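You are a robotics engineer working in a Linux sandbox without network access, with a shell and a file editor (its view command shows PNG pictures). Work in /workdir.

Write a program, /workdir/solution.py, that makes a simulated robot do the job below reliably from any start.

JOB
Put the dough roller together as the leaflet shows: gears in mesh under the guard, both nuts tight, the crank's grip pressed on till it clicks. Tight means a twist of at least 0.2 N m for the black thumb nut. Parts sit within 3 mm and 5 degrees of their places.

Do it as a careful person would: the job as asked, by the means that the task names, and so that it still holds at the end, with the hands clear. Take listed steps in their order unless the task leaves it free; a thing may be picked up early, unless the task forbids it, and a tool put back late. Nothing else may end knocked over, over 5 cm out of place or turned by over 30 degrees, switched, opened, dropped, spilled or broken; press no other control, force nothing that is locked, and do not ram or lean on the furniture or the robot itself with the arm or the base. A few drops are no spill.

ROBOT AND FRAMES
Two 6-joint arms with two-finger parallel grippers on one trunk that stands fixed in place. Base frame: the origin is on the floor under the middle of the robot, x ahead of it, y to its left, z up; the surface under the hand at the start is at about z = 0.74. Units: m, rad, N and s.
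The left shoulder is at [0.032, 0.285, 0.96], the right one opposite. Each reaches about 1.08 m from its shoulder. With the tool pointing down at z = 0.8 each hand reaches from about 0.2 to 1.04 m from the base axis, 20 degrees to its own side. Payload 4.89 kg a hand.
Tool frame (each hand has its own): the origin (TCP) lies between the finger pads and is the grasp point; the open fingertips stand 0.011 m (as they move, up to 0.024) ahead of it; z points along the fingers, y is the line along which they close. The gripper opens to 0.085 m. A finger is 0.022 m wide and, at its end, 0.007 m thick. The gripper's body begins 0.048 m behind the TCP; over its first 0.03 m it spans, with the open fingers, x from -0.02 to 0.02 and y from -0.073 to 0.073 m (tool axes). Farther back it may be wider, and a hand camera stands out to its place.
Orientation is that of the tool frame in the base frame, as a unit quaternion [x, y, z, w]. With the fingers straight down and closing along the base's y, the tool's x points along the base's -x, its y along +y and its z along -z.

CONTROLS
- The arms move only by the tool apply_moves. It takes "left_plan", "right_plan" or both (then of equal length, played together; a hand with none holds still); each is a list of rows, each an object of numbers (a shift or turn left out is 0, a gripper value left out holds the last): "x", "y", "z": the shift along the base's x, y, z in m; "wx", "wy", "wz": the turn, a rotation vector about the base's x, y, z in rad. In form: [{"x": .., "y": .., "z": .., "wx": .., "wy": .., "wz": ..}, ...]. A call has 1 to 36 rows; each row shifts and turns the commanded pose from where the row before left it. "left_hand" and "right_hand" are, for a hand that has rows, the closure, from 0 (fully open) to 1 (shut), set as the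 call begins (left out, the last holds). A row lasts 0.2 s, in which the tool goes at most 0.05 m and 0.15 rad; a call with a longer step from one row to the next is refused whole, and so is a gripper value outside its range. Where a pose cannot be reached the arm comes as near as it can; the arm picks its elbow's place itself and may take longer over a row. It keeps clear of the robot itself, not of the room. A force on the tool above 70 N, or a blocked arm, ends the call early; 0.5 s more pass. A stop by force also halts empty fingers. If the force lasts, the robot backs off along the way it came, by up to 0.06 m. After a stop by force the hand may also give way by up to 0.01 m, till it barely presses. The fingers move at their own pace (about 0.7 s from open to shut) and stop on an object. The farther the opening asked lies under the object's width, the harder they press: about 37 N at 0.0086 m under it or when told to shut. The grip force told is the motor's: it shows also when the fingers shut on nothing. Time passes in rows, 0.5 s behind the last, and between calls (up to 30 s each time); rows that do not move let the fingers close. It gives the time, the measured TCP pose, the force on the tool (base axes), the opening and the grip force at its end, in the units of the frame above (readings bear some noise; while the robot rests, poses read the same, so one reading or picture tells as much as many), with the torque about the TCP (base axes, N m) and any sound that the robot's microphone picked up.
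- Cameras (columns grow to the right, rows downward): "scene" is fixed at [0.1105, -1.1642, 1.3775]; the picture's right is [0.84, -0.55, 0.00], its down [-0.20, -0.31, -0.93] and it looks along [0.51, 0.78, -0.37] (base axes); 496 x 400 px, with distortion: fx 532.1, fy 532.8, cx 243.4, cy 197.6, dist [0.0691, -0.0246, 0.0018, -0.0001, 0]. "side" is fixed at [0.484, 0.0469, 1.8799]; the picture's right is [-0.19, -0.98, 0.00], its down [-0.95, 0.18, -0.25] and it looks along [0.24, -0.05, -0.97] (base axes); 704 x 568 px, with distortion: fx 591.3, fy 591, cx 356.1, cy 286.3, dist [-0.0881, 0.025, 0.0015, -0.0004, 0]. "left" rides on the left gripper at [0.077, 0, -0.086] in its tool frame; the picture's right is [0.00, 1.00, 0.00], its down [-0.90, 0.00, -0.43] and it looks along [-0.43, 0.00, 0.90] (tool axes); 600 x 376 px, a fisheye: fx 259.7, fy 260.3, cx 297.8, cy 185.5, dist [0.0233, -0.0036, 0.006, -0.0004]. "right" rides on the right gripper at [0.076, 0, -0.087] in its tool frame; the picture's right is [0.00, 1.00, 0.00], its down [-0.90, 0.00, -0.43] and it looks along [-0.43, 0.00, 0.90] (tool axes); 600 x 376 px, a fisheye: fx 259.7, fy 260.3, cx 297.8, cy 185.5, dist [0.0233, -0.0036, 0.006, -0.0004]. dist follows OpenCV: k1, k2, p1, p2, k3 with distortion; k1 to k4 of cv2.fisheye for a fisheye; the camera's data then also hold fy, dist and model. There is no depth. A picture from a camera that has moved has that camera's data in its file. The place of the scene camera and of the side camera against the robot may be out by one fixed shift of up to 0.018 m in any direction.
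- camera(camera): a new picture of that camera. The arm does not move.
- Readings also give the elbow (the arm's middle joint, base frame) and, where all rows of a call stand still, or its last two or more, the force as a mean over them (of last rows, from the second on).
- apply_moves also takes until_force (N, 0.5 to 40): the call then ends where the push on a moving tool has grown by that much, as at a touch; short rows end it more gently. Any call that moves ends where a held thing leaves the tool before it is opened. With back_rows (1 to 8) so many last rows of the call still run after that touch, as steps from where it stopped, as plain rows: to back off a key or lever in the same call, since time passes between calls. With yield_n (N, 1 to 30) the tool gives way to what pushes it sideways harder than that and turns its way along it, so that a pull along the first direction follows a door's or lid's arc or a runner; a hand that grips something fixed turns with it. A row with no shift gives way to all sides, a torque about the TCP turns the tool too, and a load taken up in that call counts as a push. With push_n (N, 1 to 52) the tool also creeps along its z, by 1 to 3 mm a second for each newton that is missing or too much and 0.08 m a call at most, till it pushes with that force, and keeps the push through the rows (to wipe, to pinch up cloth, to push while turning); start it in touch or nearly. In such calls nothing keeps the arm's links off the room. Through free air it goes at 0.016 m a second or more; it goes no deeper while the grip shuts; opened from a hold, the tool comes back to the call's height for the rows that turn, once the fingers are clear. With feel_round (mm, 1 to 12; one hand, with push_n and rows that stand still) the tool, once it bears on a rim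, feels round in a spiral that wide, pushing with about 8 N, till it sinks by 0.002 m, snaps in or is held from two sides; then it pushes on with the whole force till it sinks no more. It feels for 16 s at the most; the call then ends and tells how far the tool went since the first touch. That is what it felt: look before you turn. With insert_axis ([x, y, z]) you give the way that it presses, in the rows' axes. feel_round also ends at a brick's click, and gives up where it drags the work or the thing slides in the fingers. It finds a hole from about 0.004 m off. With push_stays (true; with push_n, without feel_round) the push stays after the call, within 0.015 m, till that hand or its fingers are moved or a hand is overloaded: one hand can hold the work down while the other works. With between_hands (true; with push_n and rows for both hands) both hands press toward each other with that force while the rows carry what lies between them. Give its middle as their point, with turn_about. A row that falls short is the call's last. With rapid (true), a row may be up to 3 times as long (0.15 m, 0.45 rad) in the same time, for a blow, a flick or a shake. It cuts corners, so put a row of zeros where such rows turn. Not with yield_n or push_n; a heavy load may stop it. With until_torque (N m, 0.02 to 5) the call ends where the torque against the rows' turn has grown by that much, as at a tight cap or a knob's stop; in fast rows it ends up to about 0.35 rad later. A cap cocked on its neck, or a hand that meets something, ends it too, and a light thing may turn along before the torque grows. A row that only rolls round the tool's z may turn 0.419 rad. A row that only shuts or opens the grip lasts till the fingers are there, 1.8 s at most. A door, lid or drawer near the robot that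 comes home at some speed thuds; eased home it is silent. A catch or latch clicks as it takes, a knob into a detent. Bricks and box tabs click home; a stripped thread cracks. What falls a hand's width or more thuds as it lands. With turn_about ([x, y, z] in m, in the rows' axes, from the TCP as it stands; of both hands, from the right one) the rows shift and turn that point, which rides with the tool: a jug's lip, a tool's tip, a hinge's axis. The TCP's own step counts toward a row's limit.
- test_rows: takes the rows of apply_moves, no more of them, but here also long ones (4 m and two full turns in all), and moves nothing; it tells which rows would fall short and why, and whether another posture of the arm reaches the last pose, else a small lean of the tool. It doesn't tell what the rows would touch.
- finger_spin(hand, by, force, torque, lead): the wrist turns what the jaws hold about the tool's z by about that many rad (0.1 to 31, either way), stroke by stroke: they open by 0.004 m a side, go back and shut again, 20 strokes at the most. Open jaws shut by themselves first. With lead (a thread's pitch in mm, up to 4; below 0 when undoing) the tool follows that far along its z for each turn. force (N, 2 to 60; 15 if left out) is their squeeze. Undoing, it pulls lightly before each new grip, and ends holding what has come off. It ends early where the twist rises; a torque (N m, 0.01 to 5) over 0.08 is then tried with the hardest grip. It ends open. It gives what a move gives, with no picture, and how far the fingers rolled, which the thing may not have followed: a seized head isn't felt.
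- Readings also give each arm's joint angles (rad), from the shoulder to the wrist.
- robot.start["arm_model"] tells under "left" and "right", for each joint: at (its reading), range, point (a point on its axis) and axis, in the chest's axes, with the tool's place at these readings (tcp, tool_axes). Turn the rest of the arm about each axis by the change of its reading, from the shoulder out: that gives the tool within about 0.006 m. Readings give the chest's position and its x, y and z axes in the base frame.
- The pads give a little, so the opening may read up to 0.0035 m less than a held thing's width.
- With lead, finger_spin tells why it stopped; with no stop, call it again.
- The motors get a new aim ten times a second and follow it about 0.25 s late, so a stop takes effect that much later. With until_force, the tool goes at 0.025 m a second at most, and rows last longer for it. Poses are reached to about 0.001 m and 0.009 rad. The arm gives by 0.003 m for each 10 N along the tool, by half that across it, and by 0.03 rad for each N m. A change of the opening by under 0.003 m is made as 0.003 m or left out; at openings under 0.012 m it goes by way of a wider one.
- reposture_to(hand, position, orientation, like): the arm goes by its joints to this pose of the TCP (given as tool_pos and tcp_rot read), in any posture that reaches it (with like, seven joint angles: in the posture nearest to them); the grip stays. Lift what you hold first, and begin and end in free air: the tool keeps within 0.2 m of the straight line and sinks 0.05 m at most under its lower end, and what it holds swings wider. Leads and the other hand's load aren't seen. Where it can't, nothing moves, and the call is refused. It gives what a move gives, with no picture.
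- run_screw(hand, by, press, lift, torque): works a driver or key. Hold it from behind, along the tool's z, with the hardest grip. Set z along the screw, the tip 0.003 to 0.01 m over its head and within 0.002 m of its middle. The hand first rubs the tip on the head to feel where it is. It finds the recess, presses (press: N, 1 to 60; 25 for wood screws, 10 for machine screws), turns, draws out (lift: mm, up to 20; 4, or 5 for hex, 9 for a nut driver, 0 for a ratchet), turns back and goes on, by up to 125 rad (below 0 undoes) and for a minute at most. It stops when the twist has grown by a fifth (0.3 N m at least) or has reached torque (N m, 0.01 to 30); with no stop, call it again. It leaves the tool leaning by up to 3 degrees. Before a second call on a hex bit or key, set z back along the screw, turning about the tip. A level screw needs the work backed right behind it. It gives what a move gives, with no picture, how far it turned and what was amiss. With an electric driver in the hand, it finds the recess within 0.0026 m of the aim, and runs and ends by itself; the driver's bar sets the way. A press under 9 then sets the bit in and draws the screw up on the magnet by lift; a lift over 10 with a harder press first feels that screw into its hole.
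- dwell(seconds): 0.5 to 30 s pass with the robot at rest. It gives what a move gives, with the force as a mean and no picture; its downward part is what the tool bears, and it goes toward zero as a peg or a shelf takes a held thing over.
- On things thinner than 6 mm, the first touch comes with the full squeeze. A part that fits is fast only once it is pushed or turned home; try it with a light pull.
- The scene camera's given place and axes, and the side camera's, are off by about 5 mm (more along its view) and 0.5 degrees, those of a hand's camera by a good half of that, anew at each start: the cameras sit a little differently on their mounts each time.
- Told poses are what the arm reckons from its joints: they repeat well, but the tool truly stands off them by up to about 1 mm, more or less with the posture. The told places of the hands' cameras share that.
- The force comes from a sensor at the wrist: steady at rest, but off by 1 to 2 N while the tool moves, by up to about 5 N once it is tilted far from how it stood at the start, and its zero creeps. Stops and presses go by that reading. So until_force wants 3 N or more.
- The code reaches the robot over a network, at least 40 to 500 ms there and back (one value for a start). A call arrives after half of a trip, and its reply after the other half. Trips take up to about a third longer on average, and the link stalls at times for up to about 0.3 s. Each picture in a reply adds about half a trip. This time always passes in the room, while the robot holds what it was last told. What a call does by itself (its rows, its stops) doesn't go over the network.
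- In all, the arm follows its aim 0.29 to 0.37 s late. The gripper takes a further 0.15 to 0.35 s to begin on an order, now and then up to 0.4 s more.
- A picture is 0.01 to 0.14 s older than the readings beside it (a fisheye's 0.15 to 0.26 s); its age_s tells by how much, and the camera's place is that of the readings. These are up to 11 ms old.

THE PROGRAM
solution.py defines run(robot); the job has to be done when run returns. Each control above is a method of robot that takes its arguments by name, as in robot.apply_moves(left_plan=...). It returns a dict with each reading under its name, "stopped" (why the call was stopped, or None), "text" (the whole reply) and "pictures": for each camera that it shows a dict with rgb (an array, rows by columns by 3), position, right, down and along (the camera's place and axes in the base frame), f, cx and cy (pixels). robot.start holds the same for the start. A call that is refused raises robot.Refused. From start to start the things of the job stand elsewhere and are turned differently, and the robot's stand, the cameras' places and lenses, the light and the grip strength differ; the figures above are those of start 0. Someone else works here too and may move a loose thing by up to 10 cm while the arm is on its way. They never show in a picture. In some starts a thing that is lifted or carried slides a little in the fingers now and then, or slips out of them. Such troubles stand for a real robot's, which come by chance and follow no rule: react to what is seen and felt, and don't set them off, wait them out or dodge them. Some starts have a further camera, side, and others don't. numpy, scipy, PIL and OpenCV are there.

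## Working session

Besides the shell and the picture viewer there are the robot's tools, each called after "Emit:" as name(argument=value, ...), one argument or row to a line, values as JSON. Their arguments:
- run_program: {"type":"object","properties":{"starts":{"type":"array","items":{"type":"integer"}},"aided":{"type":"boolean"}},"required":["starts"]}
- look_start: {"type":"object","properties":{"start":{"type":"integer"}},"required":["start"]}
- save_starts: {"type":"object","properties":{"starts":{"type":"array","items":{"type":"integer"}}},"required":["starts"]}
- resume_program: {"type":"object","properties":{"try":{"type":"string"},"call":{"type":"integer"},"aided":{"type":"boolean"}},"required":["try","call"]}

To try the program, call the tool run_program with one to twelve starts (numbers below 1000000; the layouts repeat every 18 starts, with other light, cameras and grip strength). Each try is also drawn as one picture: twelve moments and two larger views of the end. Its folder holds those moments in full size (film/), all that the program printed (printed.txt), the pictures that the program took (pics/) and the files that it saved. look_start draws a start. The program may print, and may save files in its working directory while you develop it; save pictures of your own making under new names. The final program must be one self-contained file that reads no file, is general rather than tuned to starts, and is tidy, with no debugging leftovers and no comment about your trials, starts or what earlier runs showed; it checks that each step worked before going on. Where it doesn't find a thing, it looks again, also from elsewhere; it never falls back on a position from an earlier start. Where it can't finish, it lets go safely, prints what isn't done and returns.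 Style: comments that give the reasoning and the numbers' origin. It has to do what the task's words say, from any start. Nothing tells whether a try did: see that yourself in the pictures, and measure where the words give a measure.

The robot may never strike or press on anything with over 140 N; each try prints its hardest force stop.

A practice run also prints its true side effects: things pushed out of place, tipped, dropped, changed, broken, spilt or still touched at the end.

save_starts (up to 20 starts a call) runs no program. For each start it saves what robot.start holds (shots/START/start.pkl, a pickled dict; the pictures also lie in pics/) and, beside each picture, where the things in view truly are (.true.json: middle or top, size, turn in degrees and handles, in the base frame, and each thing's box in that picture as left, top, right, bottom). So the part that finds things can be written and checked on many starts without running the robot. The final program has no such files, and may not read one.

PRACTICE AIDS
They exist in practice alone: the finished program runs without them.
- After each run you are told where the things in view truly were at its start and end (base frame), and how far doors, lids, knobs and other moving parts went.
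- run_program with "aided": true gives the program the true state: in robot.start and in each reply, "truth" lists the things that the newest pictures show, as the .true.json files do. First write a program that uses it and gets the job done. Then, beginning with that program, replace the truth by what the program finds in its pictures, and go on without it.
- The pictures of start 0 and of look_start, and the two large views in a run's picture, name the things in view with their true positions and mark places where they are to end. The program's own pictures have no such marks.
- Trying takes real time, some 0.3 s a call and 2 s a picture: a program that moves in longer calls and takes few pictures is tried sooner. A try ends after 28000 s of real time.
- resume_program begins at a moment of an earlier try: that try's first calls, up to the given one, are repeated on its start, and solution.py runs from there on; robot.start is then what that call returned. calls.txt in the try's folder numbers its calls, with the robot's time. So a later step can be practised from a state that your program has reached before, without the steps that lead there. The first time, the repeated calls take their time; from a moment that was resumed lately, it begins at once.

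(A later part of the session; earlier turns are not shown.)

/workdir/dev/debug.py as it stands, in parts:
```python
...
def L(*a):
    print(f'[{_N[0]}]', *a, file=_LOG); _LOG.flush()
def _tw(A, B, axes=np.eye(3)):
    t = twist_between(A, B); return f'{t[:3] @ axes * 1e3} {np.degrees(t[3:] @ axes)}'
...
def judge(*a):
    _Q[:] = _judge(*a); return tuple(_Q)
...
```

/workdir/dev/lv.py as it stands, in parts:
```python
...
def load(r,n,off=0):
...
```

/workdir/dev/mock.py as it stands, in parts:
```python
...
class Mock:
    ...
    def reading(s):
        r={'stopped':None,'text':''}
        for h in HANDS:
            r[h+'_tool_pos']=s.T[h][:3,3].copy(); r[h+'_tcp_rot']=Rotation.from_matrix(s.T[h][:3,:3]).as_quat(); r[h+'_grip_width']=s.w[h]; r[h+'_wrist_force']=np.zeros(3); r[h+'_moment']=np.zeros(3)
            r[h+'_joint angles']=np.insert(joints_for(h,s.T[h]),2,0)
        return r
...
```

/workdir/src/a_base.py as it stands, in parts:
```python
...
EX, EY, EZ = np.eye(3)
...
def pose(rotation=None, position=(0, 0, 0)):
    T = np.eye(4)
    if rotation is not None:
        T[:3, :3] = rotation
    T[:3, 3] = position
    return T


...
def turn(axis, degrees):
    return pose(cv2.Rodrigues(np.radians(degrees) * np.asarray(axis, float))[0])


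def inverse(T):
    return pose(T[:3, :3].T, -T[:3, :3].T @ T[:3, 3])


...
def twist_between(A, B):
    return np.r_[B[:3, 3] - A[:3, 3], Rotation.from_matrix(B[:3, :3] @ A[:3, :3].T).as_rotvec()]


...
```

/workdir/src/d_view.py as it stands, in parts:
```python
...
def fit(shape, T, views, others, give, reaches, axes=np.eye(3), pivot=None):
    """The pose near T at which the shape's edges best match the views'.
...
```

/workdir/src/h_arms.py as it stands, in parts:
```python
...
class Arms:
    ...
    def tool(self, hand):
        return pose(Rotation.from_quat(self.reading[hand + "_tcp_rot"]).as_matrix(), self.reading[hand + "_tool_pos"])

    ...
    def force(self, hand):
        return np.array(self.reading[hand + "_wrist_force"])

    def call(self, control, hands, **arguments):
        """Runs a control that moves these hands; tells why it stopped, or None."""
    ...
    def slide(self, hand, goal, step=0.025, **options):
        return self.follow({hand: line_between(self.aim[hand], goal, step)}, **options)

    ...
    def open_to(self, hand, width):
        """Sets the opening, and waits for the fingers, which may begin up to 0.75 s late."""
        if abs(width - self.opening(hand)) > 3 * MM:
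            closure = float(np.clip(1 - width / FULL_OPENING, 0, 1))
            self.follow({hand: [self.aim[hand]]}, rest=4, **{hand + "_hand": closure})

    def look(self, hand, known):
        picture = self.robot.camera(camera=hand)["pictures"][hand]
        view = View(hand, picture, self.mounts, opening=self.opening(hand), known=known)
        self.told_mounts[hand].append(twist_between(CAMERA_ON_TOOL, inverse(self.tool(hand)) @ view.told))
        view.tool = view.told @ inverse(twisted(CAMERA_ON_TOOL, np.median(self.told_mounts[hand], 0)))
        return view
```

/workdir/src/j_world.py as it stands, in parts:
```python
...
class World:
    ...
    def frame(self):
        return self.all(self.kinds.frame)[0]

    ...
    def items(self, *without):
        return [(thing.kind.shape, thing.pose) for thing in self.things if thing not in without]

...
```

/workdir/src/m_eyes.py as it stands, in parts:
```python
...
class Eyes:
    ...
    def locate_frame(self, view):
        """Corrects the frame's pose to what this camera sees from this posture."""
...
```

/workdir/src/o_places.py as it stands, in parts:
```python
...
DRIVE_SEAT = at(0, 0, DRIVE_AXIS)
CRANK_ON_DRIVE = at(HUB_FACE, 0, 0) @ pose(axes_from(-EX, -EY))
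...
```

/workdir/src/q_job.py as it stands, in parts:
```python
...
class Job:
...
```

```bash
cd /workdir && cat src/j_world.py src/k_mover.py src/i_find.py
```

```text
# ---------------------------------------------------------------------------------------------
# What is where
# ---------------------------------------------------------------------------------------------

class Thing:
    def __init__(self, kind, T, quality=1.0):
        self.kind, self.pose, self.quality = kind, T, quality
        # Its pose in the frame's axes, once it has been fitted.
        self.seat = None
        # Whether it has fallen, and so may lie askew.
        self.fallen = False

    @property
    def middle(self):
        return apply(self.pose, self.kind.shape.middle)


class World:
    """The things on the table, as last seen."""

    # Where things are looked for, from (x, y) to (x, y): a little more than the arms can reach.
    AREA = (0.15, -0.8), (1.25, 0.85)

    def __init__(self):
        self.kinds, self.things = Kinds(), []
        # Until the leaflet, the tallest thing, is found, it may be anywhere beyond the shoulders.
        self.unseen = [(Shape([box(290, 1300, -1000, 1000, 0, 275)], step=500), shift(z=FLOOR))]
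        # The lines (normal and offset) round that part of the table on which things were seen to stand.
        self.bounds = None

    def all(self, kind):
        return [thing for thing in self.things if thing.kind is kind]

    @property
    def frame(self):
        return self.all(self.kinds.frame)[0]

    @property
    def fitted(self):
        return [thing for thing in self.things if thing.seat is not None]

    @property
    def loose(self):
        return [thing for thing in self.things if thing.seat is None and thing.kind not in self.kinds.fixtures]

    def items(self, *without):
        return [(thing.kind.shape, thing.pose) for thing in self.things if thing not in without]

    def move(self, thing, T):
        """Notes a new pose; the frame takes along what is fitted to it."""
        thing.pose = T
        if thing.kind is self.kinds.frame:
            for part in self.fitted:
                part.pose = T @ part.seat
        elif thing.seat is not None:
            thing.seat = inverse(self.frame.pose) @ T

    def mark_bounds(self):
        corners = np.concatenate([apply(T, shape.corners) for shape, T in self.items()])
        self.bounds = ConvexHull(corners[:, :2]).equations

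    def inland(self, points):
        """How far points lie within the bounds."""
        return -(points[..., :2] @ self.bounds[:, :2].T + self.bounds[:, 2]).max(-1)

    def ground(self, points, without):
        """The height over the table of the frame's base or the board that lies at each point, else 0."""
        heights = np.zeros(len(points))
        for thing in self.things:
            if thing.kind in (self.kinds.frame, self.kinds.rack, self.kinds.board) and thing not in without:
                middle, half = thing.kind.shape.boxes[0]
                heights[(np.abs(apply(inverse(thing.pose), points) - middle) < half)[:, :2].all(1)] = 2 * half[2]
        return heights

    def search(self, kind, overhead, rests, count, without=(), hints=(), askew=0.15):
        """Things of this kind that are not yet known, as the views show them, the best first."""
        others = self.items(*without)

        def grounded(points, rest):
            return points + EZ * self.ground(points, without)[:, None] * (kind.footing(rest) < MM)

        def free(points):
            gaps = [shape.distance(apply(inverse(T), points)) for shape, T in others]
            return np.min(gaps + [np.ones(len(points))], 0) > 0.3 * np.ptp(kind.shape.corners, axis=0).min()

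        proposals = [(score, pose(T[:3, :3], grounded(T[None, :3, 3], rest)[0])) for rest in rests
                     for score, T in overhead.proposals(kind, rest, count, lambda at: free(grounded(at, rest)))]
        proposals = sorted(proposals, key=lambda found: -found[0])[:count] + [(1.0, T) for T in hints]
        ranked = []
        for score, T in proposals:
            views = best_views(kind, T, overhead.views, others, 5)
            T, quality = refine(kind, T, views, others, 12 if kind.shape.radius > 0.2 else 8, rests, askew)
            ranked.append((quality * np.sqrt(score), Thing(kind, T, quality)))
        things = []
        for _, thing in sorted(ranked, key=lambda pair: -pair[0]):
            if all(np.linalg.norm(thing.middle - better.middle) > 0.02 for better in things):
                things.append(thing)
        return things


# ---------------------------------------------------------------------------------------------
# Getting about
# ---------------------------------------------------------------------------------------------

# An idle arm waits folded at its own side, out of the other one's way.
PARKED = joints_for("right", shift(0.3, -0.62, 1.2) @ DOWN)


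def raised(q, angle):
    """The posture with the shoulder drawn back and the tool's direction kept."""
    return q - angle * np.array([0, 1, 0, 1, 0, 0])


def joint_line(hand, a, b, step, swing):
    """Postures after a up to b, so close that the tool goes at most step (m) and swing (rad)."""
    count = 4
    while True:
        postures = np.linspace(a, b, count + 1)
        tools = tool_at(hand, postures)
        steps = np.linalg.norm(np.diff(tools[:, :3, 3], axis=0), axis=1)
        cosines = (np.einsum("nij,nij->n", tools[1:, :3, :3], tools[:-1, :3, :3]) - 1) / 2
        excess = max(steps.max() / step, np.arccos(min(1, cosines.min())) / swing)
        if excess <= 1:
            return postures[1:]
        count = int(count * excess) + 1


@functools.lru_cache
def viewpoints(distance, elevations):
    """Tool poses whose camera sees the origin 12 degrees above the picture's middle, past the fingers."""
    return np.array([turn(EZ, azimuth) @ turn(EY, 90 + elevation) @ shift(z=-distance) @ turn(EZ, roll)
                     @ turn(EX, -12) @ inverse(CAMERA_ON_TOOL) for elevation in elevations
                     for azimuth in range(0, 360, 30) for roll in range(0, 360, 30)])


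class Mover:
    """Takes the arms from pose to pose without touching anything."""

    # Long ways are gone this high over the table: above the guard, the tallest loose part,
    # in case somebody has put it elsewhere.
    TRAVEL_HEIGHT = 0.16
    MARGIN = 0.012

    def __init__(self, arms, world):
        self.arms, self.world = arms, world
        # For each hand, None or the thing that it holds and that thing's pose in the tool frame.
        self.loads = {hand: None for hand in HANDS}

    def obstacles(self, hand, *without, other_at=None):
        """What this hand has to spare; the other arm counts where it is, or at the joints given."""
        held = [load[0] for load in self.loads.values() if load]
        other = OTHER[hand]
        other_arm = stout_spheres(other, self.arms.joints(other) if other_at is None else other_at)
        return Obstacles(FLOOR, self.world.items(*held, *without) + self.world.unseen, other_arm)

    def _spheres(self, hand):
        spheres = hand_spheres(self.arms.opening(hand))
        if self.loads[hand]:
            thing, in_hand = self.loads[hand]
            spheres = np.r_[spheres, placed(in_hand, thing.kind.spheres)]
        return spheres

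    def route(self, hand, goal):
        """Postures to pass through on the way to the joints goal, with the goal as the last."""
        start, spheres, obstacles = self.arms.joints(hand), self._spheres(hand), self.obstacles(hand)
        ceiling = FLOOR + self.TRAVEL_HEIGHT

        def room(postures):
            return min(obstacles.clearance(placed(tool_at(hand, postures), spheres)),
                       obstacles.arm_clearance(hand, postures))

        def lowest(postures):
            return placed(tool_at(hand, postures), spheres)[..., 2].min() - 0.004

        def clear(a, b):
            # Near an end that is itself close to something, it is enough not to come closer.
            margin = min([self.MARGIN] + [0.8 * room(end) for end in (a, b) if end is start or end is goal])
            postures = joint_line(hand, a, b, 0.015, 0.1)
            return all(room(part) > margin for part in np.array_split(postures, len(postures) // 8 + 1))

        def aloft(q, extra, straight):
            """A posture above the ceiling: straight up if that is asked and in reach, else swung up."""
            above = joints_for(hand, moved(tool_at(hand, q), EZ * (max(0, ceiling - lowest(q)) + 0.4 * extra)))
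            if straight and np.isfinite(strain(above)):
                return above
            angle = next((angle for angle in np.arange(0, 0.9, 0.03) if lowest(raised(q, angle)) > ceiling), 0.9)
            return raised(q, angle + extra)

        distance, angle = gap_between(tool_at(hand, start), tool_at(hand, goal))
        if (distance < 0.06 and angle < 30 or lowest(np.linspace(start, goal, 12)) > ceiling) and clear(start, goal):
            return [goal]
        random = np.random.default_rng(0)
        for attempt in range(200):
            # First simply higher and higher, then with ever wider detours.
            spread = max(0, attempt - 11) / 200 * np.array([0.6, 0.6, 0.9, 0.9, 0.9, 1.5])
            vias = [aloft(end, 0.08 * (attempt % 6), attempt % 12 < 6) + spread * random.normal(size=6)
                    for end in (start, goal)]
            if np.isfinite(strain(np.array(vias))).all() and lowest(np.linspace(*vias, 12)) > ceiling - 0.01:
                if clear(start, vias[0]) and clear(vias[1], goal) and clear(*vias):
                    return [*vias, goal]
        raise Setback("there is no free way for the arm")

    def go(self, hand, goal, alone=True):
        """Brings the tool to goal; the other arm makes room first, unless it is wanted where it is."""
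        if alone:
            self.park(OTHER[hand])
        joints = joints_for(hand, goal)
        if not np.isfinite(strain(joints)):
            raise Setback("a pose is out of reach")
        # Rows stay under the robot's limits of 0.05 m and 0.15 rad; loads are carried more slowly.
        step = 0.035 if self.loads[hand] else 0.047
        path, last = [], self.arms.joints(hand)
        for posture in self.route(hand, joints):
            if np.abs(posture - last).max() > 1e-3:
                path += list(tool_at(hand, joint_line(hand, last, posture, step, 0.135)))
                path.append(path[-1])
            last = posture
        stopped = self.arms.follow({hand: path + [goal]}, rest=1)
        if stopped:
            raise Setback(stopped)

    def park(self, hand):
        if np.abs(self.arms.joints(hand) - PARKED).max() > 0.05:
            self.go(hand, tool_at(hand, PARKED), alone=False)

    def look(self, hand):
        if self.loads[hand]:
            thing, in_hand = self.loads[hand]
            thing.pose = self.arms.tool(hand) @ in_hand
        return self.arms.look(hand, self.world.items())

    def look_at(self, target, distance, elevations, hands=HANDS, unlike=(), through=(), alone=True):
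        """An empty hand's picture of a point from that far, if possible from other sides than the views in unlike.
        The things in through may stand in the line of sight."""
        tools = moved(viewpoints(distance, elevations), target)
        cameras = tools @ CAMERA_ON_TOOL
        costs, postures = [], []
        for hand in hands:
            postures.append(joints_for(hand, tools))
            cost = strain(postures[-1]) + 0.15 * np.nan_to_num(np.abs(postures[-1] - self.arms.joints(hand))).sum(1)
            cost += 5 * np.linalg.norm(apply(MIRROR[hand], ARM_BASE) - target)
            for view in unlike:
                same_side = unit(cameras[:, :3, 3] - target) @ unit(view.camera[:3, 3] - target)
                same_roll = cameras[:, :3, 0] @ view.camera[:3, 0]
                cost += 3 * np.exp(4 * (same_side - 1)) + 1.5 * np.exp(1.5 * (same_roll - 1))
            costs.append(cost + 1.5 * (1 + tools[:, 2, 2]))
        blockers = [(shape, inverse(T)) for shape, T in self.world.items(*through)]
        obstacles = [self.obstacles(hand, other_at=PARKED if alone else None) for hand in hands]
        for k, n in zip(*np.unravel_index(np.argsort(costs, axis=None), np.shape(costs))):
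            if not np.isfinite(costs[k][n]):
                break
            hand, spheres = hands[k], placed(tools[n], hand_spheres(FULL_OPENING))
            if (spheres[:, 2].min() > FLOOR + self.TRAVEL_HEIGHT
                    and min(obstacles[k].clearance(spheres), obstacles[k].arm_clearance(hand, postures[k][n])) > 0.03
                    and not any(shape.hides(apply(back, cameras[n, :3, 3]), apply(back, [target]), 0.005)[0]
                                for shape, back in blockers)):
                self.go(hand, tools[n], alone)
                self.arms.open_to(hand, FULL_OPENING)
                return self.look(hand)
        if distance > 0.5:
            raise Setback("no camera can be brought to look there")
        return self.look_at(target, distance + 0.06, elevations, hands, unlike, through, alone)


# ---------------------------------------------------------------------------------------------
# Finding things by outline and colour
# ---------------------------------------------------------------------------------------------

def ramp(value, zero, one):
    return np.clip((value - zero) / (one - zero), 0, 1)


def colour_match(colour, rgb, table):
    """How well pixels match a colour, from 0 to 1. Colours are logarithms of ratios to the table's
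    own, which takes out exposure and cast; the bounds enclose what the parts were seen to span."""
    red, light, blue = np.moveaxis(np.log(rgb + 8) - np.log(table + 8), -1, 0)
    red, blue = red - light, blue - light
    cool = blue - red
    if colour == "blue":
        return ramp(cool, 0.25, 0.5)
    if colour == "red":
        return ramp(red, 0.22, 0.38) * ramp(blue, -0.35, -0.2)
    if colour == "gold":
        return ramp(blue, -0.12, -0.3) * ramp(light, 0.1, -0.1)
    if colour == "brown":
        return ramp(red, 0.04, 0.13) * ramp(red, 0.5, 0.38) * ramp(blue, -0.32, -0.2) * ramp(light, -0.25, -0.5)
    if colour == "dark":
        return ramp(light, -0.2, -0.5) * ramp(cool, -0.05, 0.05) * ramp(cool, 0.5, 0.35)
    if colour == "table":
        return ramp(np.abs(cool), 0.11, 0.05) * ramp(light, -0.5, -0.3)
    if colour == "wood":
        return ramp(cool, -0.06, -0.16) * ramp(light, -0.7, -0.4)
    # Steel and white plastic are just a little cooler than the table, or blown out.
    cooler = np.maximum(ramp(cool, -0.03, 0.08), 0.7 * ramp(rgb.min(-1), 235, 250))
    return cooler * ramp(cool, 0.45, 0.3) * ramp(light, -1.0, -0.6)


class Overhead:
    """What the views show on level planes, as if seen from straight above, in cells of 3 mm."""

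    CELL, LAYER, DIRECTIONS = 3 * MM, 8 * MM, 8

    def __init__(self, views, floor, low, high):
        self.views, self.floor, self.low = views, floor, np.array(low)
        self.size = 8 * np.ceil((np.array(high) - low) / self.CELL / 8).astype(int)
        self.maps = {}

    def _warp(self, view, layer):
        """The view's pixels under each cell and their weights, worked out for every eighth cell."""
        x, y = np.meshgrid(*(self.low[k] + self.CELL * (np.arange(0, self.size[k], 8) + 3.5) for k in (0, 1)),
                           indexing="ij")
        points = np.stack([x, y, 0 * x + self.floor + layer * self.LAYER], -1)
        sight = points - view.camera[:3, 3]
        slant = (sight[..., :2] ** 2).sum(-1) / sight[..., 2] ** 2
        weight = view.worth * np.exp(-slant) / (sight ** 2).sum(-1) * (sight @ view.camera[:3, 2] > 0)
        pixels, weight = (cv2.resize(a.astype(np.float32), tuple(map(int, self.size[::-1])))
                          for a in (view.project(points), weight))
        return pixels, weight * cv2.remap(view.open_pixels, pixels, None, cv2.INTER_NEAREST)

    def _blend(self, layer, measure):
        total, weights = 0, 1e-3
        for view in self.views:
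            pixels, weight = self._warp(view, layer)
            if weight.max() > 0:
                total, weights = total + measure(view, pixels) * weight[..., None], weights + weight
        return total / weights[..., None] if np.ndim(total) else np.zeros((*self.size, 2), np.float32)

    @staticmethod
    def _edge_field(view, pixels):
        """Gradients with doubled angles, so that both signs agree, and with their length capped."""
        flat = cv2.remap(view.smooth, pixels, None, cv2.INTER_LINEAR)
        dx, dy = cv2.Sobel(flat, -1, 0, 1, scale=0.125), cv2.Sobel(flat, -1, 1, 0, scale=0.125)
        xx, yy, xy = (cv2.transform(p, np.ones((1, 3))) for p in (dx * dx, dy * dy, dx * dy))
        return np.dstack([xx - yy, 2 * xy]) / (xx + yy + 10.0 ** 2)[..., None]

    def evidence(self, layer, channel):
        """A map, from 0 to 255, of a colour (by name) or of edges (by their normal's direction)."""
        if (layer, channel) not in self.maps:
            if isinstance(channel, str):
                found = {channel: self._blend(layer, lambda view, pixels: cv2.remap(
                    view.colour(channel), pixels, None, cv2.INTER_LINEAR)[..., None])[..., 0]}
            else:
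                field = self._blend(layer, self._edge_field)
                found = {k: 255 * cv2.dilate(field @ np.float32([np.cos(a), np.sin(a)]), np.ones((3, 3)))
                         for k, a in enumerate(np.arange(self.DIRECTIONS) * 2 * np.pi / self.DIRECTIONS)}
            self.maps.update({(layer, k): np.clip(v, 0, 255).astype(np.uint8) for k, v in found.items()})
        return self.maps[layer, channel]

    def _mean_evidence(self, points, channels):
        """For each cell, the mean evidence at these points, taken from that cell."""
        total = np.zeros(self.size, np.uint16)
        for (i, j), z, channel in zip(np.round(points[:, :2] / self.CELL).astype(int), points[:, 2], channels):
            rows, columns = self.size
            source = self.evidence(int(round(z / self.LAYER)), channel)
            total[max(-i, 0):rows - max(i, 0), max(-j, 0):columns - max(j, 0)] += \
                source[max(i, 0):rows - max(-i, 0), max(j, 0):columns - max(-j, 0)]
        return total * np.float32(1 / 255 / len(points))

    def proposals(self, kind, rest, count, free):
        """The likeliest poses of a kind that lies this way, at cells whose middles pass free()."""
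        eye = apply(inverse(rest), 0.7 * EZ)
        points, tangents = kind.shape.outline(eye)
        level = (np.abs(tangents @ rest[2, :3]) < 0.3) & ~kind.shape.hides(eye, points)
        points, tangents = (some(a[level], 60) for a in (points, tangents))
        patches = [(colour, apply(rest, some(inner, 20))) for colour, inner in kind.patches]
        for _, inner in patches:
            inner[:, 2] = np.round(inner[:, 2] / self.LAYER / 2) * self.LAYER * 2
        # Turns in steps that move the farthest point by two cells.
        span = np.linalg.norm(apply(rest, points)[:, :2], axis=1).max()
        best, best_yaw = np.zeros(self.size, np.float32), np.zeros(self.size, np.float32)
        for yaw in np.linspace(0, 360, max(24, int(np.pi * span / self.CELL)), endpoint=False):
            T = turn(EZ, yaw) @ rest
            along = tangents @ T[:3, :3].T
            normals = np.round(np.arctan2(along[:, 0], -along[:, 1]) / np.pi * self.DIRECTIONS).astype(int)
            score = self._mean_evidence(apply(T, points), (normals % self.DIRECTIONS).tolist())
            for colour, inner in patches:
                score *= 0.15 + self._mean_evidence(apply(turn(EZ, yaw), inner), [colour] * len(inner))
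            best_yaw[score > best] = yaw
            best = np.maximum(best, score)
        # Likenesses in the leaflet's print or on the next table have none of our table round them.
        around = (span + 0.02) * np.array([T[:3, 0] for T in spun(EZ, 16)])
        best *= 0.3 + 0.7 * ramp(self._mean_evidence(around, ["table"] * 16), 0.1, 0.45)
        cells = np.argwhere((best == cv2.dilate(best, np.ones((7, 7)))) & (best > 0.05))
        cells = cells[np.argsort(-best[tuple(cells.T)])][:400]
        spots = np.c_[self.low + cells * self.CELL, np.full(len(cells), self.floor)]
        keep = free(spots + apply(rest, kind.shape.middle))
        return [(best[i, j], shift(*spot) @ turn(EZ, best_yaw[i, j]) @ rest)
                for (i, j), spot in zip(cells[keep][:count], spots[keep])]


def some(rows, count):
    return rows[np.linspace(0, len(rows) - 1, min(count, len(rows))).astype(int)]


def best_views(kind, T, views, others, count):
    """The views that show the most of a thing, and the largest."""
    points = apply(T, some(kind.patches[0][1], 20))
    worth = [view.worth * view.pixels_per_metre(points.mean(0)) ** 2 * view.free(points, others).mean()
             for view in views]
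    return [views[k] for k in np.argsort(worth)[::-1][:count] if worth[k] > 0.1 * max(worth)]


def judge(kind, T, views, others):
    """How well the views bear out a kind at T, from 0 to 1, and the weight of the evidence.

    The weight grows with each edge sample that is found and shrinks with each that is missing,
    so it tells between two poses that look much alike."""
    support = np.concatenate([np.zeros(0)] + [edge_support(kind.shape, T, view, others) for view in views])
    shares = []
    for colour, points in kind.patches:
        points = apply(T, points)
        matches = [view.sample(view.colour(colour), view.project(points[free])[None])[0] / 255
                   for view in views for free in [view.free(points, others)] if free.any()]
        shares += [np.concatenate(matches).mean()] if matches else []
    if len(support) < 8:
        return 0.0, -1e3
    return support.mean() * np.sqrt(min(shares, default=1)), (support - 0.4).sum()


def flipped(kind, T, rests):
    """The other ways in which a thing could lie in the same box, of those that are allowed."""
    middle = shift(*kind.shape.middle)
    for axis in np.eye(3):
        flip = middle @ turn(axis, 180) @ inverse(middle)
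        if not kind.alike(flip, np.eye(4)):
            for S, rest in itertools.product(kind.turns, rests):
                # The turn from the resting pose has to be one about the vertical, or nearly.
                tip = T @ flip @ S @ inverse(rest)
                if tip[2, 2] > np.cos(np.radians(12)):
                    x, y, _ = apply(T, kind.shape.middle)
                    yield pose(levelled(tip)[:3, :3], (x, y, kind.footing(T) - kind.footing(rest))) @ rest
                    break


def refine(kind, T, views, others, off, rests=(), askew=0.15):
    """Fits a thing that lies within off (mm) of T and within askew (mm and degrees) of its height
    and level, also the other ways round that rests allow. Returns the best pose and its quality."""
    give = (off, off, askew, askew, askew, 8)
    reaches = [reach for reach in (12, 8, 5, 3) if reach <= off] + [2, 1]
    T = fit(kind.shape, T, views, others, give, reaches)
    rivals = [T] + [fit(kind.shape, U, views, others, give, reaches[-3:]) for U in flipped(kind, T, rests)]
    qualities, weights = np.array([judge(kind, U, views, others) for U in rivals]).T
    return rivals[weights.argmax()], qualities[weights.argmax()]


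def fit_roll(kind, T, views, others, rolls):
    """A roller's pose, turned about its axis as its teeth show; the fit starts from each of the rolls."""
    rivals = [fit(kind.shape, T @ turn(EX, roll), views, others, (0.5, 0.3, 0.3, 5, 0.2, 0.2), (1.5, 1, 0.7),
                  T[:3, :3]) for roll in rolls]
    return max(rivals, key=lambda U: judge(kind, U, views, others)[1])


def calibrate(shape, T, views, others, mounts):
    """Fits the frame's pose and both cameras' mounts to many views of it; returns the pose.

    Each view may also be off by itself a little, as the told tool pose is by up to 1 mm."""
    sizes = [(8, 8, 0.3, 0.03, 0.03, 3)] + [(4, 4, 4, 0.3, 0.3, 0.3)] * 2 + [(0.4, 0.4, 0.4, 0.04, 0.04, 0.04)] * len(views)
    prior = (1.5 / (np.array(sizes) * np.repeat([MM, np.pi / 180], 3))).ravel() ** 2
    total = np.zeros(len(prior))
    for count, reach in enumerate((9, 7, 5, 4, 3, 2, 2, 2)):
        if count % 3 == 0:
            edges = [view.visible_edges(shape, T, others) for view in views]
        blocks = []
        for k, (view, samples) in enumerate(zip(views, edges)):
            if len(samples[0]):
                points, rates, offsets, strength = view.edge_terms(T, samples, reach)
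                rows = np.zeros((len(points), len(sizes), 6))
                rows[:, 0] = twist_rows(points, rates, T[:3, 3])
                rows[:, 1 + HANDS.index(view.name)] = rows[:, 3 + k] = \
                    -twist_rows(points, rates, view.camera[:3, 3]) @ np.kron(np.eye(2), view.camera[:3, :3])
                blocks.append(np.c_[rows.reshape(len(points), -1), offsets, strength])
        terms = np.concatenate(blocks)
        step, _ = robust_step(terms[:, :-2], *terms[:, -2:].T, max(0.5, reach / 3), prior, -total)
        total += step
        frame_step, *steps = step.reshape(-1, 6)
        T = twisted(T, frame_step)
        for hand, twist in zip(HANDS, steps):
            mounts[hand] = mounts[hand] @ twisted(np.eye(4), twist)
        for view, twist in zip(views, steps[2:]):
            view.slack = view.slack @ twisted(np.eye(4), twist)
    return T
```

```bash
cd /workdir && cat dev/debug.py dev/build.sh dev/lg.sh dev/ed.py dev/lv.py dev/sh.py; ls runs/013_start7 | head -60
```

```text
# ---- development harness ----
import pickle, time, os, traceback
np.set_printoptions(precision=2, suppress=True, linewidth=200)
_LOG = open('log.txt', 'w'); _N = [0]; _J = []
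def L(*a):
    print(f'[{_N[0]}]', *a, file=_LOG); _LOG.flush()
def _tw(A, B, axes=np.eye(3)):
    t = twist_between(A, B); return f'{t[:3] @ axes * 1e3} {np.degrees(t[3:] @ axes)}'
def _overlay(v, items, target=None, span=None, N=420, others=(), gamma=.75):
    eye = v.camera[:3, 3]
    if target is None: target = apply(items[0][1], items[0][0].middle)
    if span is None: span = max(items[0][0].radius * 2.3, .07)
    d = unit(target - eye); up = -v.camera[:3, 1]
    r = unit(np.cross(d, up)); dn = np.cross(d, r); g = (np.arange(N) - N / 2 + .5) * span / N
    uv = v.project(target + g[None, :, None] * r + g[:, None, None] * dn).astype(np.float32)
    im = cv2.remap(v.rgb, uv[..., 0], uv[..., 1], cv2.INTER_CUBIC); im = np.ascontiguousarray((255 * (im / 255.) ** gamma).astype(np.uint8)[..., ::-1])
    for k, (sh, T) in enumerate(items):
        P, _ = v.visible_edges(sh, T, [o for o in list(items) + list(others) if o[1] is not T]); Y = apply(T, P) - eye
        s = np.linalg.norm(target - eye) / np.maximum(Y @ d, 1e-3); q = np.c_[(Y @ r) * s, (Y @ dn) * s] * N / span + N / 2 - .5
        for x in q[(np.abs(q) < 2 * N).all(1)]: cv2.circle(im, tuple(int(a) for a in x * 16), 15, [(0, 255, 0), (255, 0, 255)][min(k, 1)], -1, cv2.LINE_AA, 4)
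    return im
def _shot(tag, v, thing):
    W = _J[0].world
    im = _overlay(v, [(thing.kind.shape, thing.pose), (W.frame.kind.shape, W.frame.pose)][:1 + (thing is not W.frame)], others=W.items(thing, W.frame))
    cv2.putText(im, f'{v.n} {tag}', (5, 18), 0, .6, (0, 255, 255), 2); cv2.imwrite(f'o_{v.n:03d}_{tag}.jpg', im)
class _Proxy:
    def __init__(s, robot): s.r = robot; s.Refused = robot.Refused; s.start = robot.start
    def __getattr__(s, name):
        f = getattr(s.r, name)
        def g(**k):
            try: r = f(**k)
            except s.Refused as e:
                L('REFUSED', name, e); raise
            _N[0] += 1
            if name != 'camera':
                hs = [h for h in HANDS if h + '_plan' in k or k.get('hand') == h]
                opts = {a: b for a, b in k.items() if not a.endswith('_plan')}
                if opts or r['stopped'] or r.get('heard'):
                    L('   .', name[:5], len(k.get(hs[0] + '_plan', ())), opts, f"t={r['clock']}", *[f"F{np.array(r[h + '_wrist_force'])} M{np.array(r[h + '_moment'])} w{r[h + '_grip_width']*1e3:.1f}" for h in hs], (r['stopped'] or '')[:160], r.get('heard') or '')
                if name != 'apply_moves' or 'push_n' in k: L('   TEXT', r['text'].split('chest axes')[-1][70:].replace('\n', ' | '), [k for k in r if k[:4] not in ('left', 'righ', 'ches')])
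            return r
        return g
def _wrap(cls, name):
    def deco(w):
        f = getattr(cls, name); setattr(cls, name, lambda *a, **k: w(f, *a, **k))
    return deco
_Q = [0, 0]; _judge = judge
def judge(*a):
    _Q[:] = _judge(*a); return tuple(_Q)
_refine = refine
def refine(*a, **k):
    T, q = _refine(*a, **k); _Q[0] = q; return T, q
@_wrap(Arms, 'look')
def _(f, s, hand, known):
    v = f(s, hand, known); v.n = _N[0]
    pickle.dump((hand, v.tool, v.opening, _state()), open(f'v_{v.n:03d}.pkl', 'wb'))
    return v
@_wrap(Arms, 'settle')
def _(f, s, hand, goal, *a, **k):
    n = _N[0]; r = f(s, hand, goal, *a, **k); L('  settle', _N[0] - n, _tw(goal, s.tool(hand))); return r
@_wrap(Eyes, 'measure')
def _(f, s, thing, views, off, *a):
    T = thing.pose; r = f(s, thing, views, off, *a); L('  measure', thing.kind.name, [v.n for v in views], r, f'q{_Q[0]/thing.kind.clarity:.2f}', _tw(T, thing.pose)); _shot('m', views[-1], thing); return r
@_wrap(Eyes, 'locate_frame')
def _(f, s, view, *a):
    T = s.world.frame.pose
    try: return f(s, view, *a)
    finally: L('  frame', f'q{_Q[0]/s.world.frame.kind.clarity:.2f}', _tw(T, s.world.frame.pose, T[:3, :3]))
@_wrap(Eyes, 'locate_held')
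def _(f, s, hand, view, *a):
    thing, T = s.mover.loads[hand]
    try: return f(s, hand, view, *a)
    finally:
        m = shift(*thing.kind.shape.middle); L('  held', f'q{_Q[0]/thing.kind.clarity:.2f}', _tw(T @ m, s.mover.loads[hand][1] @ m)); _shot('h', view, thing)
@_wrap(Eyes, 'locate_fitted')
def _(f, s, thing, views, *a, **k):
    T = thing.pose; q = f(s, thing, views, *a, **k); L('  fitted', thing.kind.name, f'q{q/thing.kind.clarity:.2f}', _tw(T, thing.pose, s.world.frame.pose[:3, :3]), 'seat', thing.seat[:3, 3] * 1e3); _shot('f', views[-1], thing); return q
@_wrap(Eyes, 'find_again')
def _(f, s, thing):
    L('FIND AGAIN', thing.kind.name); T = thing.pose; r = f(s, thing); L('  found', _tw(T, thing.pose)); return r
@_wrap(Eyes, 'take_stock')
def _(f, s, *a):
    f(s, *a)
    for t in s.world.things: L('STOCK', t.kind.name, t.middle * 1e3, f'q{t.quality/t.kind.clarity:.2f}')
@_wrap(Handler, 'grab')
def _(f, s, hand, thing, grasp, width, play, *a, **k):
    t = thing.pose @ grasp; L(' grab', hand, thing.kind.name, f'lean{np.degrees(np.arccos(-t[2, 2] * .99999)):.0f} w{width*1e3:.1f} play{play*1e3:.0f}', apply(grasp, EZ * finger_lead(width)) * 1e3); return f(s, hand, thing, grasp, width, play, *a, **k)
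@_wrap(Handler, 'set_down')
def _(f, s, hand, stop):
    L(' set_down', hand, stop.pose[:3, 3] * 1e3); return f(s, hand, stop)
@_wrap(Siting, 'choose')
def _(f, s):
    t = time.process_time(); site = f(s); L('SITE', 'stay' if site is None else _tw(s.world.frame.pose, site), f'cpu{time.process_time()-t:.0f}'); return site
@_wrap(Job, 'persist')
def _(f, s, step, *a):
    def logged(*a):
        pickle.dump(_state(), open(f's_{_N[0]:03d}.pkl', 'wb'))
        L('STEP', step.__name__, getattr(a[0], 'name', '') if a else '', f"t={s.arms.reading['clock']} cpu{time.process_time():.0f}")
        try: return step(*a)
        except Setback as e:
            L('SETBACK', str(e)[:200], '<', ' '.join(x.name for x in traceback.extract_tb(e.__traceback__) if x.name not in ('_', '<lambda>', 'logged')), '>'); _S.append(str(e)[:50]); raise
    return f(s, logged, *a)
_S = []
def _state():
    J = _J[0]; W = J.world; ix = W.things.index
    return dict(things=[(t.kind.name, t.pose, t.seat, t.fallen) for t in W.things], mounts=dict(J.arms.mounts), told=J.arms.told_mounts, bounds=W.bounds, aim=dict(J.arms.aim),
                places=[(ix(p.thing) if p.thing in W.things else None, p.seat) for p in J.places], loads={h: l and (ix(l[0]), l[1]) for h, l in J.mover.loads.items()}, grasps=dict(J.handler.grasps))
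def _restore(J, st):
    W = J.world; K = {k.name: k for k in vars(J.kinds).values() if isinstance(k, Kind)}; W.unseen = []; W.things = []
    for n, T, seat, fallen in st['things']:
        t = Thing(K[n], T); t.seat, t.fallen = seat, fallen; W.things.append(t)
    J.arms.mounts.update(st['mounts']); J.arms.told_mounts = st['told']; W.bounds = st['bounds']; J.arms.aim.update(st['aim']); J.handler.grasps.update(st['grasps'])
    for p, (i, seat) in zip(J.places, st['places']): p.thing, p.seat = None if i is None else W.things[i], seat
    for h, l in st['loads'].items(): J.mover.loads[h] = l and (W.things[l[0]], l[1])
@_wrap(Job, '__init__')
def _(f, s, robot):
    f(s, robot); _J[:] = [s]
    if RESUME:
        _restore(s, pickle.load(open(RESUME, 'rb'))); _N[0] = int(RESUME.split('_')[-1][:-4]); s.prepare = lambda: None
        if s.world.fitted: Siting.arrange = lambda s: None
_run = run
def run(robot):
    try: _run(_Proxy(robot))
    except Exception:
        L(traceback.format_exc()); print(traceback.format_exc()[-600:])
    J = _J[0]; L('END', f"t={J.arms.reading['clock']} cpu{time.process_time():.0f}", J.arms.sounds); pickle.dump(_state(), open(f's_{_N[0]:03d}.pkl', 'wb'))
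    print('calls', _N[0], 'setbacks', _S)
RESUME = None
#!/bin/sh
# build.sh            final program;  build.sh -d [state.pkl] [more files]   with the harness
cd /workdir
if [ "$1" = "-d" ]; then shift; cat src/*.py dev/debug.py > solution.py
  case "$1" in *.pkl) echo "RESUME = '$(realpath $1)'" >> solution.py; shift;; esac
  for f in "$@"; do cat $f >> solution.py; done
else cat src/*.py "$@" > solution.py; fi
python3 -m py_compile solution.py && rm -rf __pycache__
#!/bin/sh
# lg.sh RUN FROM TO : the log without the routine lines
awk -v a=${2:-0} -v b=${3:-99999} '{n=substr($1,2)+0} n>=a&&n<=b' /workdir/runs/$1*/log.txt | grep -v "apply [0-9]* {'.*_hand'" | grep -v "{'until_force': \(7.0\|20\)}.* w[0-9.]*  $" | sed 's/the force on the tool changed by as much as was asked.*/FORCE/; s/until_force/uf/; s/  */ /g' | cut -c1-${4:-210}
def ed(f,*pairs):
    p=f if '/' in f else [x for x in __import__('glob').glob('/workdir/src/*.py') if x.split('/')[-1].startswith(f)][0];s=open(p).read()
    for a,b in zip(pairs[::2],pairs[1::2]):
        assert s.count(a)==1,(s.count(a),a);s=s.replace(a,b)
    open(p,'w').write(s)
exec(open('/workdir/dev/core.py').read())
import sys,os
from PIL import Image
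K=Kinds();KN={k.name:k for k in vars(K).values() if isinstance(k,Kind)}
def rundir(r): return glob.glob(f'/workdir/runs/{r}')[0] if glob.glob(f'/workdir/runs/{r}') else glob.glob(f'/workdir/runs/{r}*')[0]
def load(r,n,off=0):
    d=rundir(r);hand,tool,op,st=pickle.load(open(f'{d}/v_{n:03d}.pkl','rb'))
    vs=sorted(int(f.split('_')[-1][:-4]) for f in glob.glob(d+'/v_*.pkl'));ps=sorted((f for f in glob.glob(d+'/pics/*t.json') if '/000_' not in f and 'true' not in f),key=lambda f:int(f.split('/')[-1].split('_')[0]))
    f=ps[len(ps)-len(vs)+vs.index(n)];p=json.load(open(f));p['rgb']=np.array(Image.open(f[:-4]+'png').convert('RGB'))
    v=View(hand,p,st['mounts'],tool,op);v.tag=str(n);v.n=n
    W=World.__new__(World);W.kinds=K;W.things=[];W.unseen=[];W.bounds=st['bounds']
    for nm,T,seat,f in st['things']:
        t=Thing(KN[nm],T);t.seat=seat;W.things.append(t)
    v.known=W.items();v.load=st['loads'][hand] and (W.things[st['loads'][hand][0]],st['loads'][hand][1])
    return v,W

def raw(r,*ns,cols=3):
    ims=[]
    for n in ns:
        im=np.ascontiguousarray(load(r,n)[0].rgb[...,::-1]);cv2.putText(im,str(n),(5,18),0,.6,(0,255,255),2);ims.append(im)
    sheet(ims,min(cols,len(ims)))
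def tw(A,B,ax=None):
    ax=A[:3,:3] if ax is None else ax
    return twist_between(A,B)@np.kron(np.eye(2),ax)*[1e3,1e3,1e3,57.3,57.3,57.3]
import sys,glob,cv2,numpy as np
# sh.py RUN cols n n n ... : overlays (o_N) or, with prefix p, raw pictures
run=glob.glob(f'/workdir/runs/{sys.argv[1]}*')[0];cols=int(sys.argv[2]);ims=[]
for a in sys.argv[3:]:
    if a[0]=='p': fs=glob.glob(f'{run}/pics/{int(a[1:]):03d}_*.png')
    else: fs=sorted(glob.glob(f'{run}/o_{int(a):03d}_*.jpg'))[-1:]
    ims+=[cv2.imread(f) for f in fs]
H=max(i.shape[0] for i in ims);Wd=max(i.shape[1] for i in ims)
ims=[cv2.copyMakeBorder(i,0,H-i.shape[0],0,Wd-i.shape[1],0) for i in ims]
while len(ims)%cols: ims.append(0*ims[0])
cv2.imwrite('/workdir/dev/m.png',np.vstack([np.hstack(ims[i:i+cols]) for i in range(0,len(ims),cols)]))
calls.txt
film
film.png
log.txt
o_421_m.jpg
o_426_m.jpg
o_433_h.jpg
o_438_h.jpg
o_446_f.jpg
o_451_m.jpg
pics
printed.txt
s_409.pkl
s_451.pkl
solution.py
v_413.pkl
v_415.pkl
v_417.pkl
v_419.pkl
v_421.pkl
v_426.pkl
v_433.pkl
v_438.pkl
v_446.pkl
v_449.pkl
v_451.pkl
```

```bash
cd /workdir && cat dev/core.py | head -40; python3 dev/sh.py 013 3 433 438 446 451; cat runs/013_start7/printed.txt | tail -30
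```

```text
import glob,pickle,json
for _f in sorted(x.split('/')[-1][:-3] for x in glob.glob('/workdir/src/*.py')): exec(compile(open(f'/workdir/src/{_f}.py').read(),_f,'exec'))
def tool_of(r,h): return pose(Rotation.from_quat(r[h+'_tcp_rot']).as_matrix(),r[h+'_tool_pos'])
S0=pickle.load(open('/workdir/shots/0/start.pkl','rb'))
NOM={h:inverse(tool_of(S0,h))@View(h,S0['pictures'][h],{}).told for h in HANDS}
def loadv(fn,mounts):
    p,r=pickle.load(open(fn,'rb')); tag=fn.split('/')[-1][:-4]
    h='right' if tag[:2] in('gd','bd') or tag in('t_top','t_c','pl_top') else 'left'
    v=View(h,p,mounts,None,.085); v.tool=v.told@inverse(NOM[h]); v.tag=tag; return v
def overlay(v,items,target=None,span=None,N=600,others=(),gamma=.75,up=None):
    eye=v.camera[:3,3]
    if target is None: target=apply(items[0][1],items[0][0].middle)
    if span is None: span=items[0][0].radius*2.3
    d=unit(target-eye)
    if up is None: up=EZ if d[2]>-.95 else EX
    r=unit(np.cross(d,up)); dn=np.cross(d,r); g=(np.arange(N)-N/2+.5)*span/N
    uv=v.project(target+g[None,:,None]*r+g[:,None,None]*dn).astype(np.float32)
    im=cv2.remap(v.rgb,uv[...,0],uv[...,1],cv2.INTER_CUBIC); im=np.ascontiguousarray((255*(im/255.)**gamma).astype(np.uint8)[...,::-1])
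    for k,(sh,T) in enumerate(items):
        P,_=v.visible_edges(sh,T,[o for o in list(items)+list(others) if o[1] is not T]); Y=apply(T,P)-eye
        s=np.linalg.norm(target-eye)/np.maximum(Y@d,1e-3); q=np.c_[(Y@r)*s,(Y@dn)*s]*N/span+N/2-.5
        for x in q[(np.abs(q)<2*N).all(1)]: cv2.circle(im,tuple(int(a) for a in x*16),17,[(0,255,0),(255,0,255),(0,0,255),(255,255,0)][k%4],-1,cv2.LINE_AA,4)
    cv2.putText(im,getattr(v,'tag',''),(5,18),0,.6,(0,255,255),2); return im
def sheet(ims,cols,fn='m.png'):
    ims=list(ims)
    while len(ims)%cols: ims.append(np.zeros_like(ims[0]))
    cv2.imwrite('/workdir/dev/'+fn,np.vstack([np.hstack(ims[i:i+cols]) for i in range(0,len(ims),cols)]))

np.set_printoptions(precision=2,suppress=True,linewidth=170)
def truth_pose(K,t):
    n=t['name'];c=np.array(t['centre']);Z=lambda a:shift(c[0],c[1],.74)@turn(EZ,t['yaw']+a)
    if 'frame' in n:return K.frame,Z(0)@K.frame.first_rest
    if 'bronze' in n:return K.bronze,Z(0)@K.bronze.first_rest
    if 'keeper' in n:return K.keeper,Z(0)@K.keeper.first_rest
    if 'thumb' in n:return K.nut,Z(0)@K.nut.first_rest
    if 'dough' in n:return K.table,Z(0)@K.table.first_rest
    if 'top plate' in n:return K.plate,Z(0)@K.plate.first_rest
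    if 'roller crank' in n:return K.crank,Z(180)@K.crank.first_rest
    if 'guard' in n:return K.guard,Z(0)@K.guard.rests[0 if t['tilt']<45 else 1]
    if 'walnut' in n:return K.grip,Z(0)@K.grip.first_rest
Stopped: no camera can be brought to look there
calls 451 setbacks ['the crank does not sit at its place', 'no camera can be brought to look there']
```

View /workdir/dev/m.png

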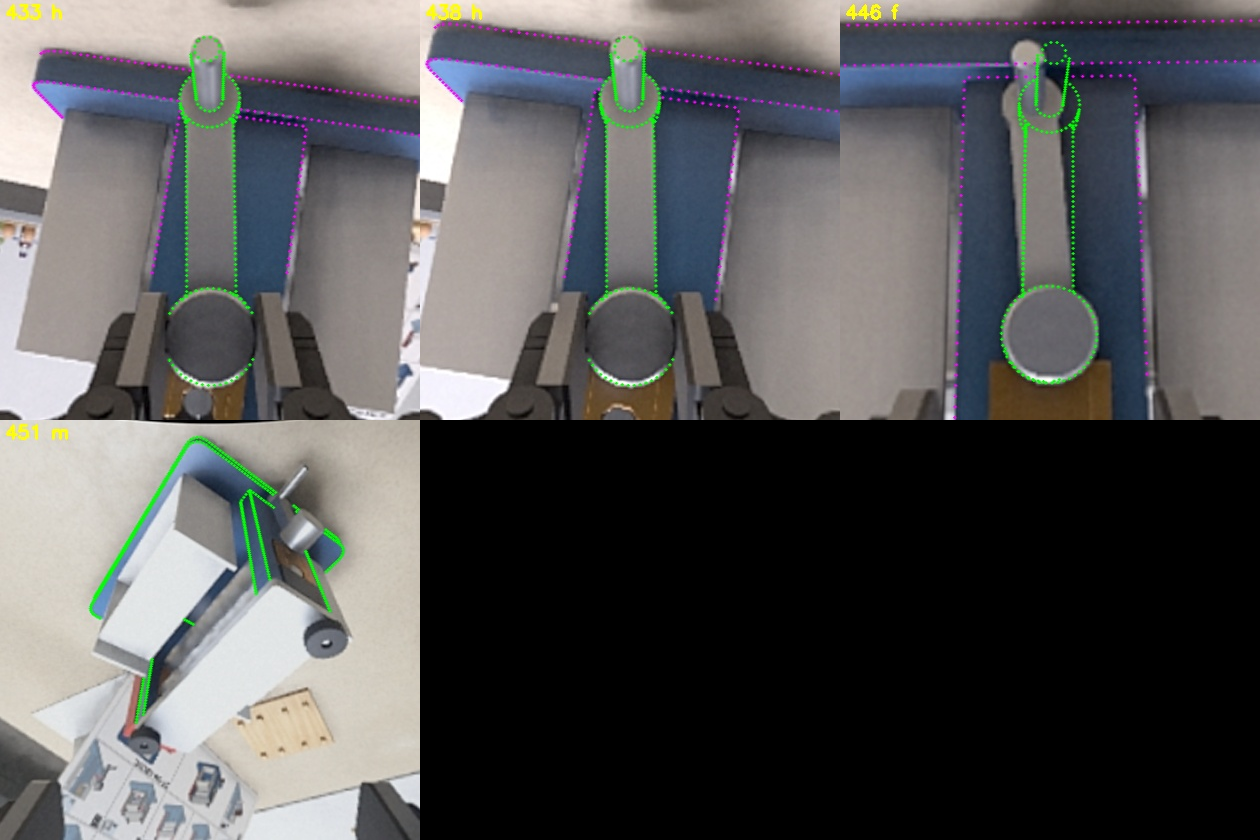

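```bash
cd /workdir && sed -n '438,447p' runs/013_start7/calls.txt | cut -c1-200; python3 - <<'E'
import pickle
st=pickle.load(open('/workdir/runs/013_start7/v_438.pkl','rb'))[3]
pickle.dump(st,open('/workdir/runs/013_start7/s_442.pkl','wb'))
E
cat > dev/x1.py <<'E'
def _work(self):
    arms, world = self.arms, self.world
    hand='right'; arms.aim[hand]=arms.tool(hand)
    crank=self.mover.loads[hand][0]
    def roll():
        v=self.mover.look(hand); self.eyes.locate_frame(v)
        F=world.frame.pose; others=world.items(crank)
        rs=[fit(crank.kind.shape,F@DRIVE_SEAT@turn(EX,r)@CRANK_ON_DRIVE,[v],others,(1.5,1,1,3,1,1),(3,2,1,.7),F[:3,:3],(0,0,0.011)) for r in range(-12,13,4)]
        T=max(rs,key=lambda U:judge(crank.kind,U,[v],others)[1])
        L('crank',_tw(F@DRIVE_SEAT@CRANK_ON_DRIVE,T,F[:3,:3]),judge(crank.kind,T,[v],others)[0], 'M',np.array(arms.reading[hand+'_moment'])@F[:3,:3],'F',arms.force(hand)@F[:3,:3])
        return np.degrees(twist_between(F@DRIVE_SEAT@CRANK_ON_DRIVE,T)[3:]@F[:3,0])
    r=roll()
    s=-np.sign(r)
    for k in (1,1,1,1,1,-1,-1):
        A=world.frame.pose@DRIVE_SEAT
        arms.slide(hand,A@turn(EX,3*s*k)@inverse(A)@arms.aim[hand],rest=4)
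        roll()
    arms.open_to(hand,.04); roll()
    arms.call('dwell',[],seconds=5); roll()
Job.work=_work
E
dev/build.sh -d runs/013_start7/s_442.pkl dev/x1.py
```

```text
438 1463.8 s camera
439 1465.5 s apply_moves
440 1467.0 s apply_moves
441 1468.5 s apply_moves
442 1473.2 s apply_moves
443 1475.5 s apply_moves
444 1477.8 s apply_moves
445 1479.8 s apply_moves
446 1479.8 s camera
447 1487.4 s apply_moves
```

Emit:
resume_program(
  try="013_start7",
  call=442,
)

```text
start 7: the program ran to its end; ended at 1497 s after 18 calls; force stops 0; side effects: none; picture: runs/014_start7/film.png
truly, at the start (base frame, m): blue roller frame middle [0.613, 0.129, 0.833], turned 26.0 degrees; long drive roller middle [0.614, 0.44, 0.769], turned 63.0 degrees; short top roller middle [0.685, 0.424, 0.769], turned 65.0 degrees; top plate middle [0.527, -0.185, 0.76], turned -94.0 degrees; red gear guard middle [0.384, -0.102, 0.813], turned 165.0 degrees; bronze bearing block middle [0.39, -0.212, 0.758], turned -89.0 degrees; black keeper block middle [0.643, -0.147, 0.753], turned 171.0 degrees; white dough table middle [0.815, -0.18, 0.798], turned -82.0 degrees; bronze bearing block middle [0.385, 0.117, 0.758], turned -12.0 degrees; black keeper block middle [0.411, 0.055, 0.753], turned -132.0 degrees; white dough table middle [0.701, -0.366, 0.798], turned 24.0 degrees; roller crank middle [0.515, 0.345, 0.76], turned -170.0 degrees; black thumb nut middle [0.369, 0.219, 0.747], turned 170.0 degrees; black thumb nut middle [0.423, 0.266, 0.747], turned 66.0 degrees; walnut crank grip middle [0.393, 0.36, 0.751], turned -50.0 degrees; beech parts board middle [0.524, -0.23, 0.754], turned -94.0 degrees
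truly, at the end (base frame, m): blue roller frame middle [0.613, 0.129, 0.833], turned 26.0 degrees; long drive roller middle [0.596, 0.121, 0.838], turned 116.0 degrees; short top roller middle [0.606, 0.126, 0.874], turned -64.0 degrees; top plate middle [0.598, 0.122, 0.911], turned 26.0 degrees; red gear guard middle [0.694, 0.169, 0.828], turned 26.0 degrees; bronze bearing block middle [0.672, 0.158, 0.863], turned 26.0 degrees; black keeper block middle [0.672, 0.158, 0.894], turned -154.0 degrees; white dough table middle [0.572, 0.176, 0.813], turned -154.0 degrees; bronze bearing block middle [0.525, 0.086, 0.863], turned 26.0 degrees; black keeper block middle [0.525, 0.086, 0.894], turned 26.0 degrees; white dough table middle [0.625, 0.068, 0.813], turned 26.0 degrees; roller crank middle [0.495, 0.072, 0.805], turned -64.0 degrees; black thumb nut middle [0.516, 0.104, 0.922], turned 179.0 degrees; black thumb nut middle [0.681, 0.14, 0.922], turned 31.0 degrees; walnut crank grip middle [0.391, 0.359, 0.751], turned -118.0 degrees; beech parts board middle [0.524, -0.23, 0.754], turned -94.0 degrees
arms.call('dwell',[],seconds=5); roll()
    ~~~~~~~~~^^^^^^^^^^^^^^^^^^^^^^
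  File "solution.py", line 947, in call
    self.reading = getattr(self.robot, control)(**arguments)
                   ~~~~~~~~~~~~~~~~~~~~~~~~~~~~^^^^^^^^^^^^^
  File "solution.py", line 2517, in g
    L('   .', name[:5], len(k.get(hs[0] + '_plan', ())), opts, f"t={r['clock']}", *[f"F{np.array(r[h + '_wrist_force'])} M{np.array(r[h + '_moment'])} w{r[h + '_grip_width']*1e3:.1f}" for h in hs], (r['stopped'] or '')[:160], r.get('heard') or '')
                                  ~~^^^
IndexError: list index out of range

calls 460 setbacks []
```

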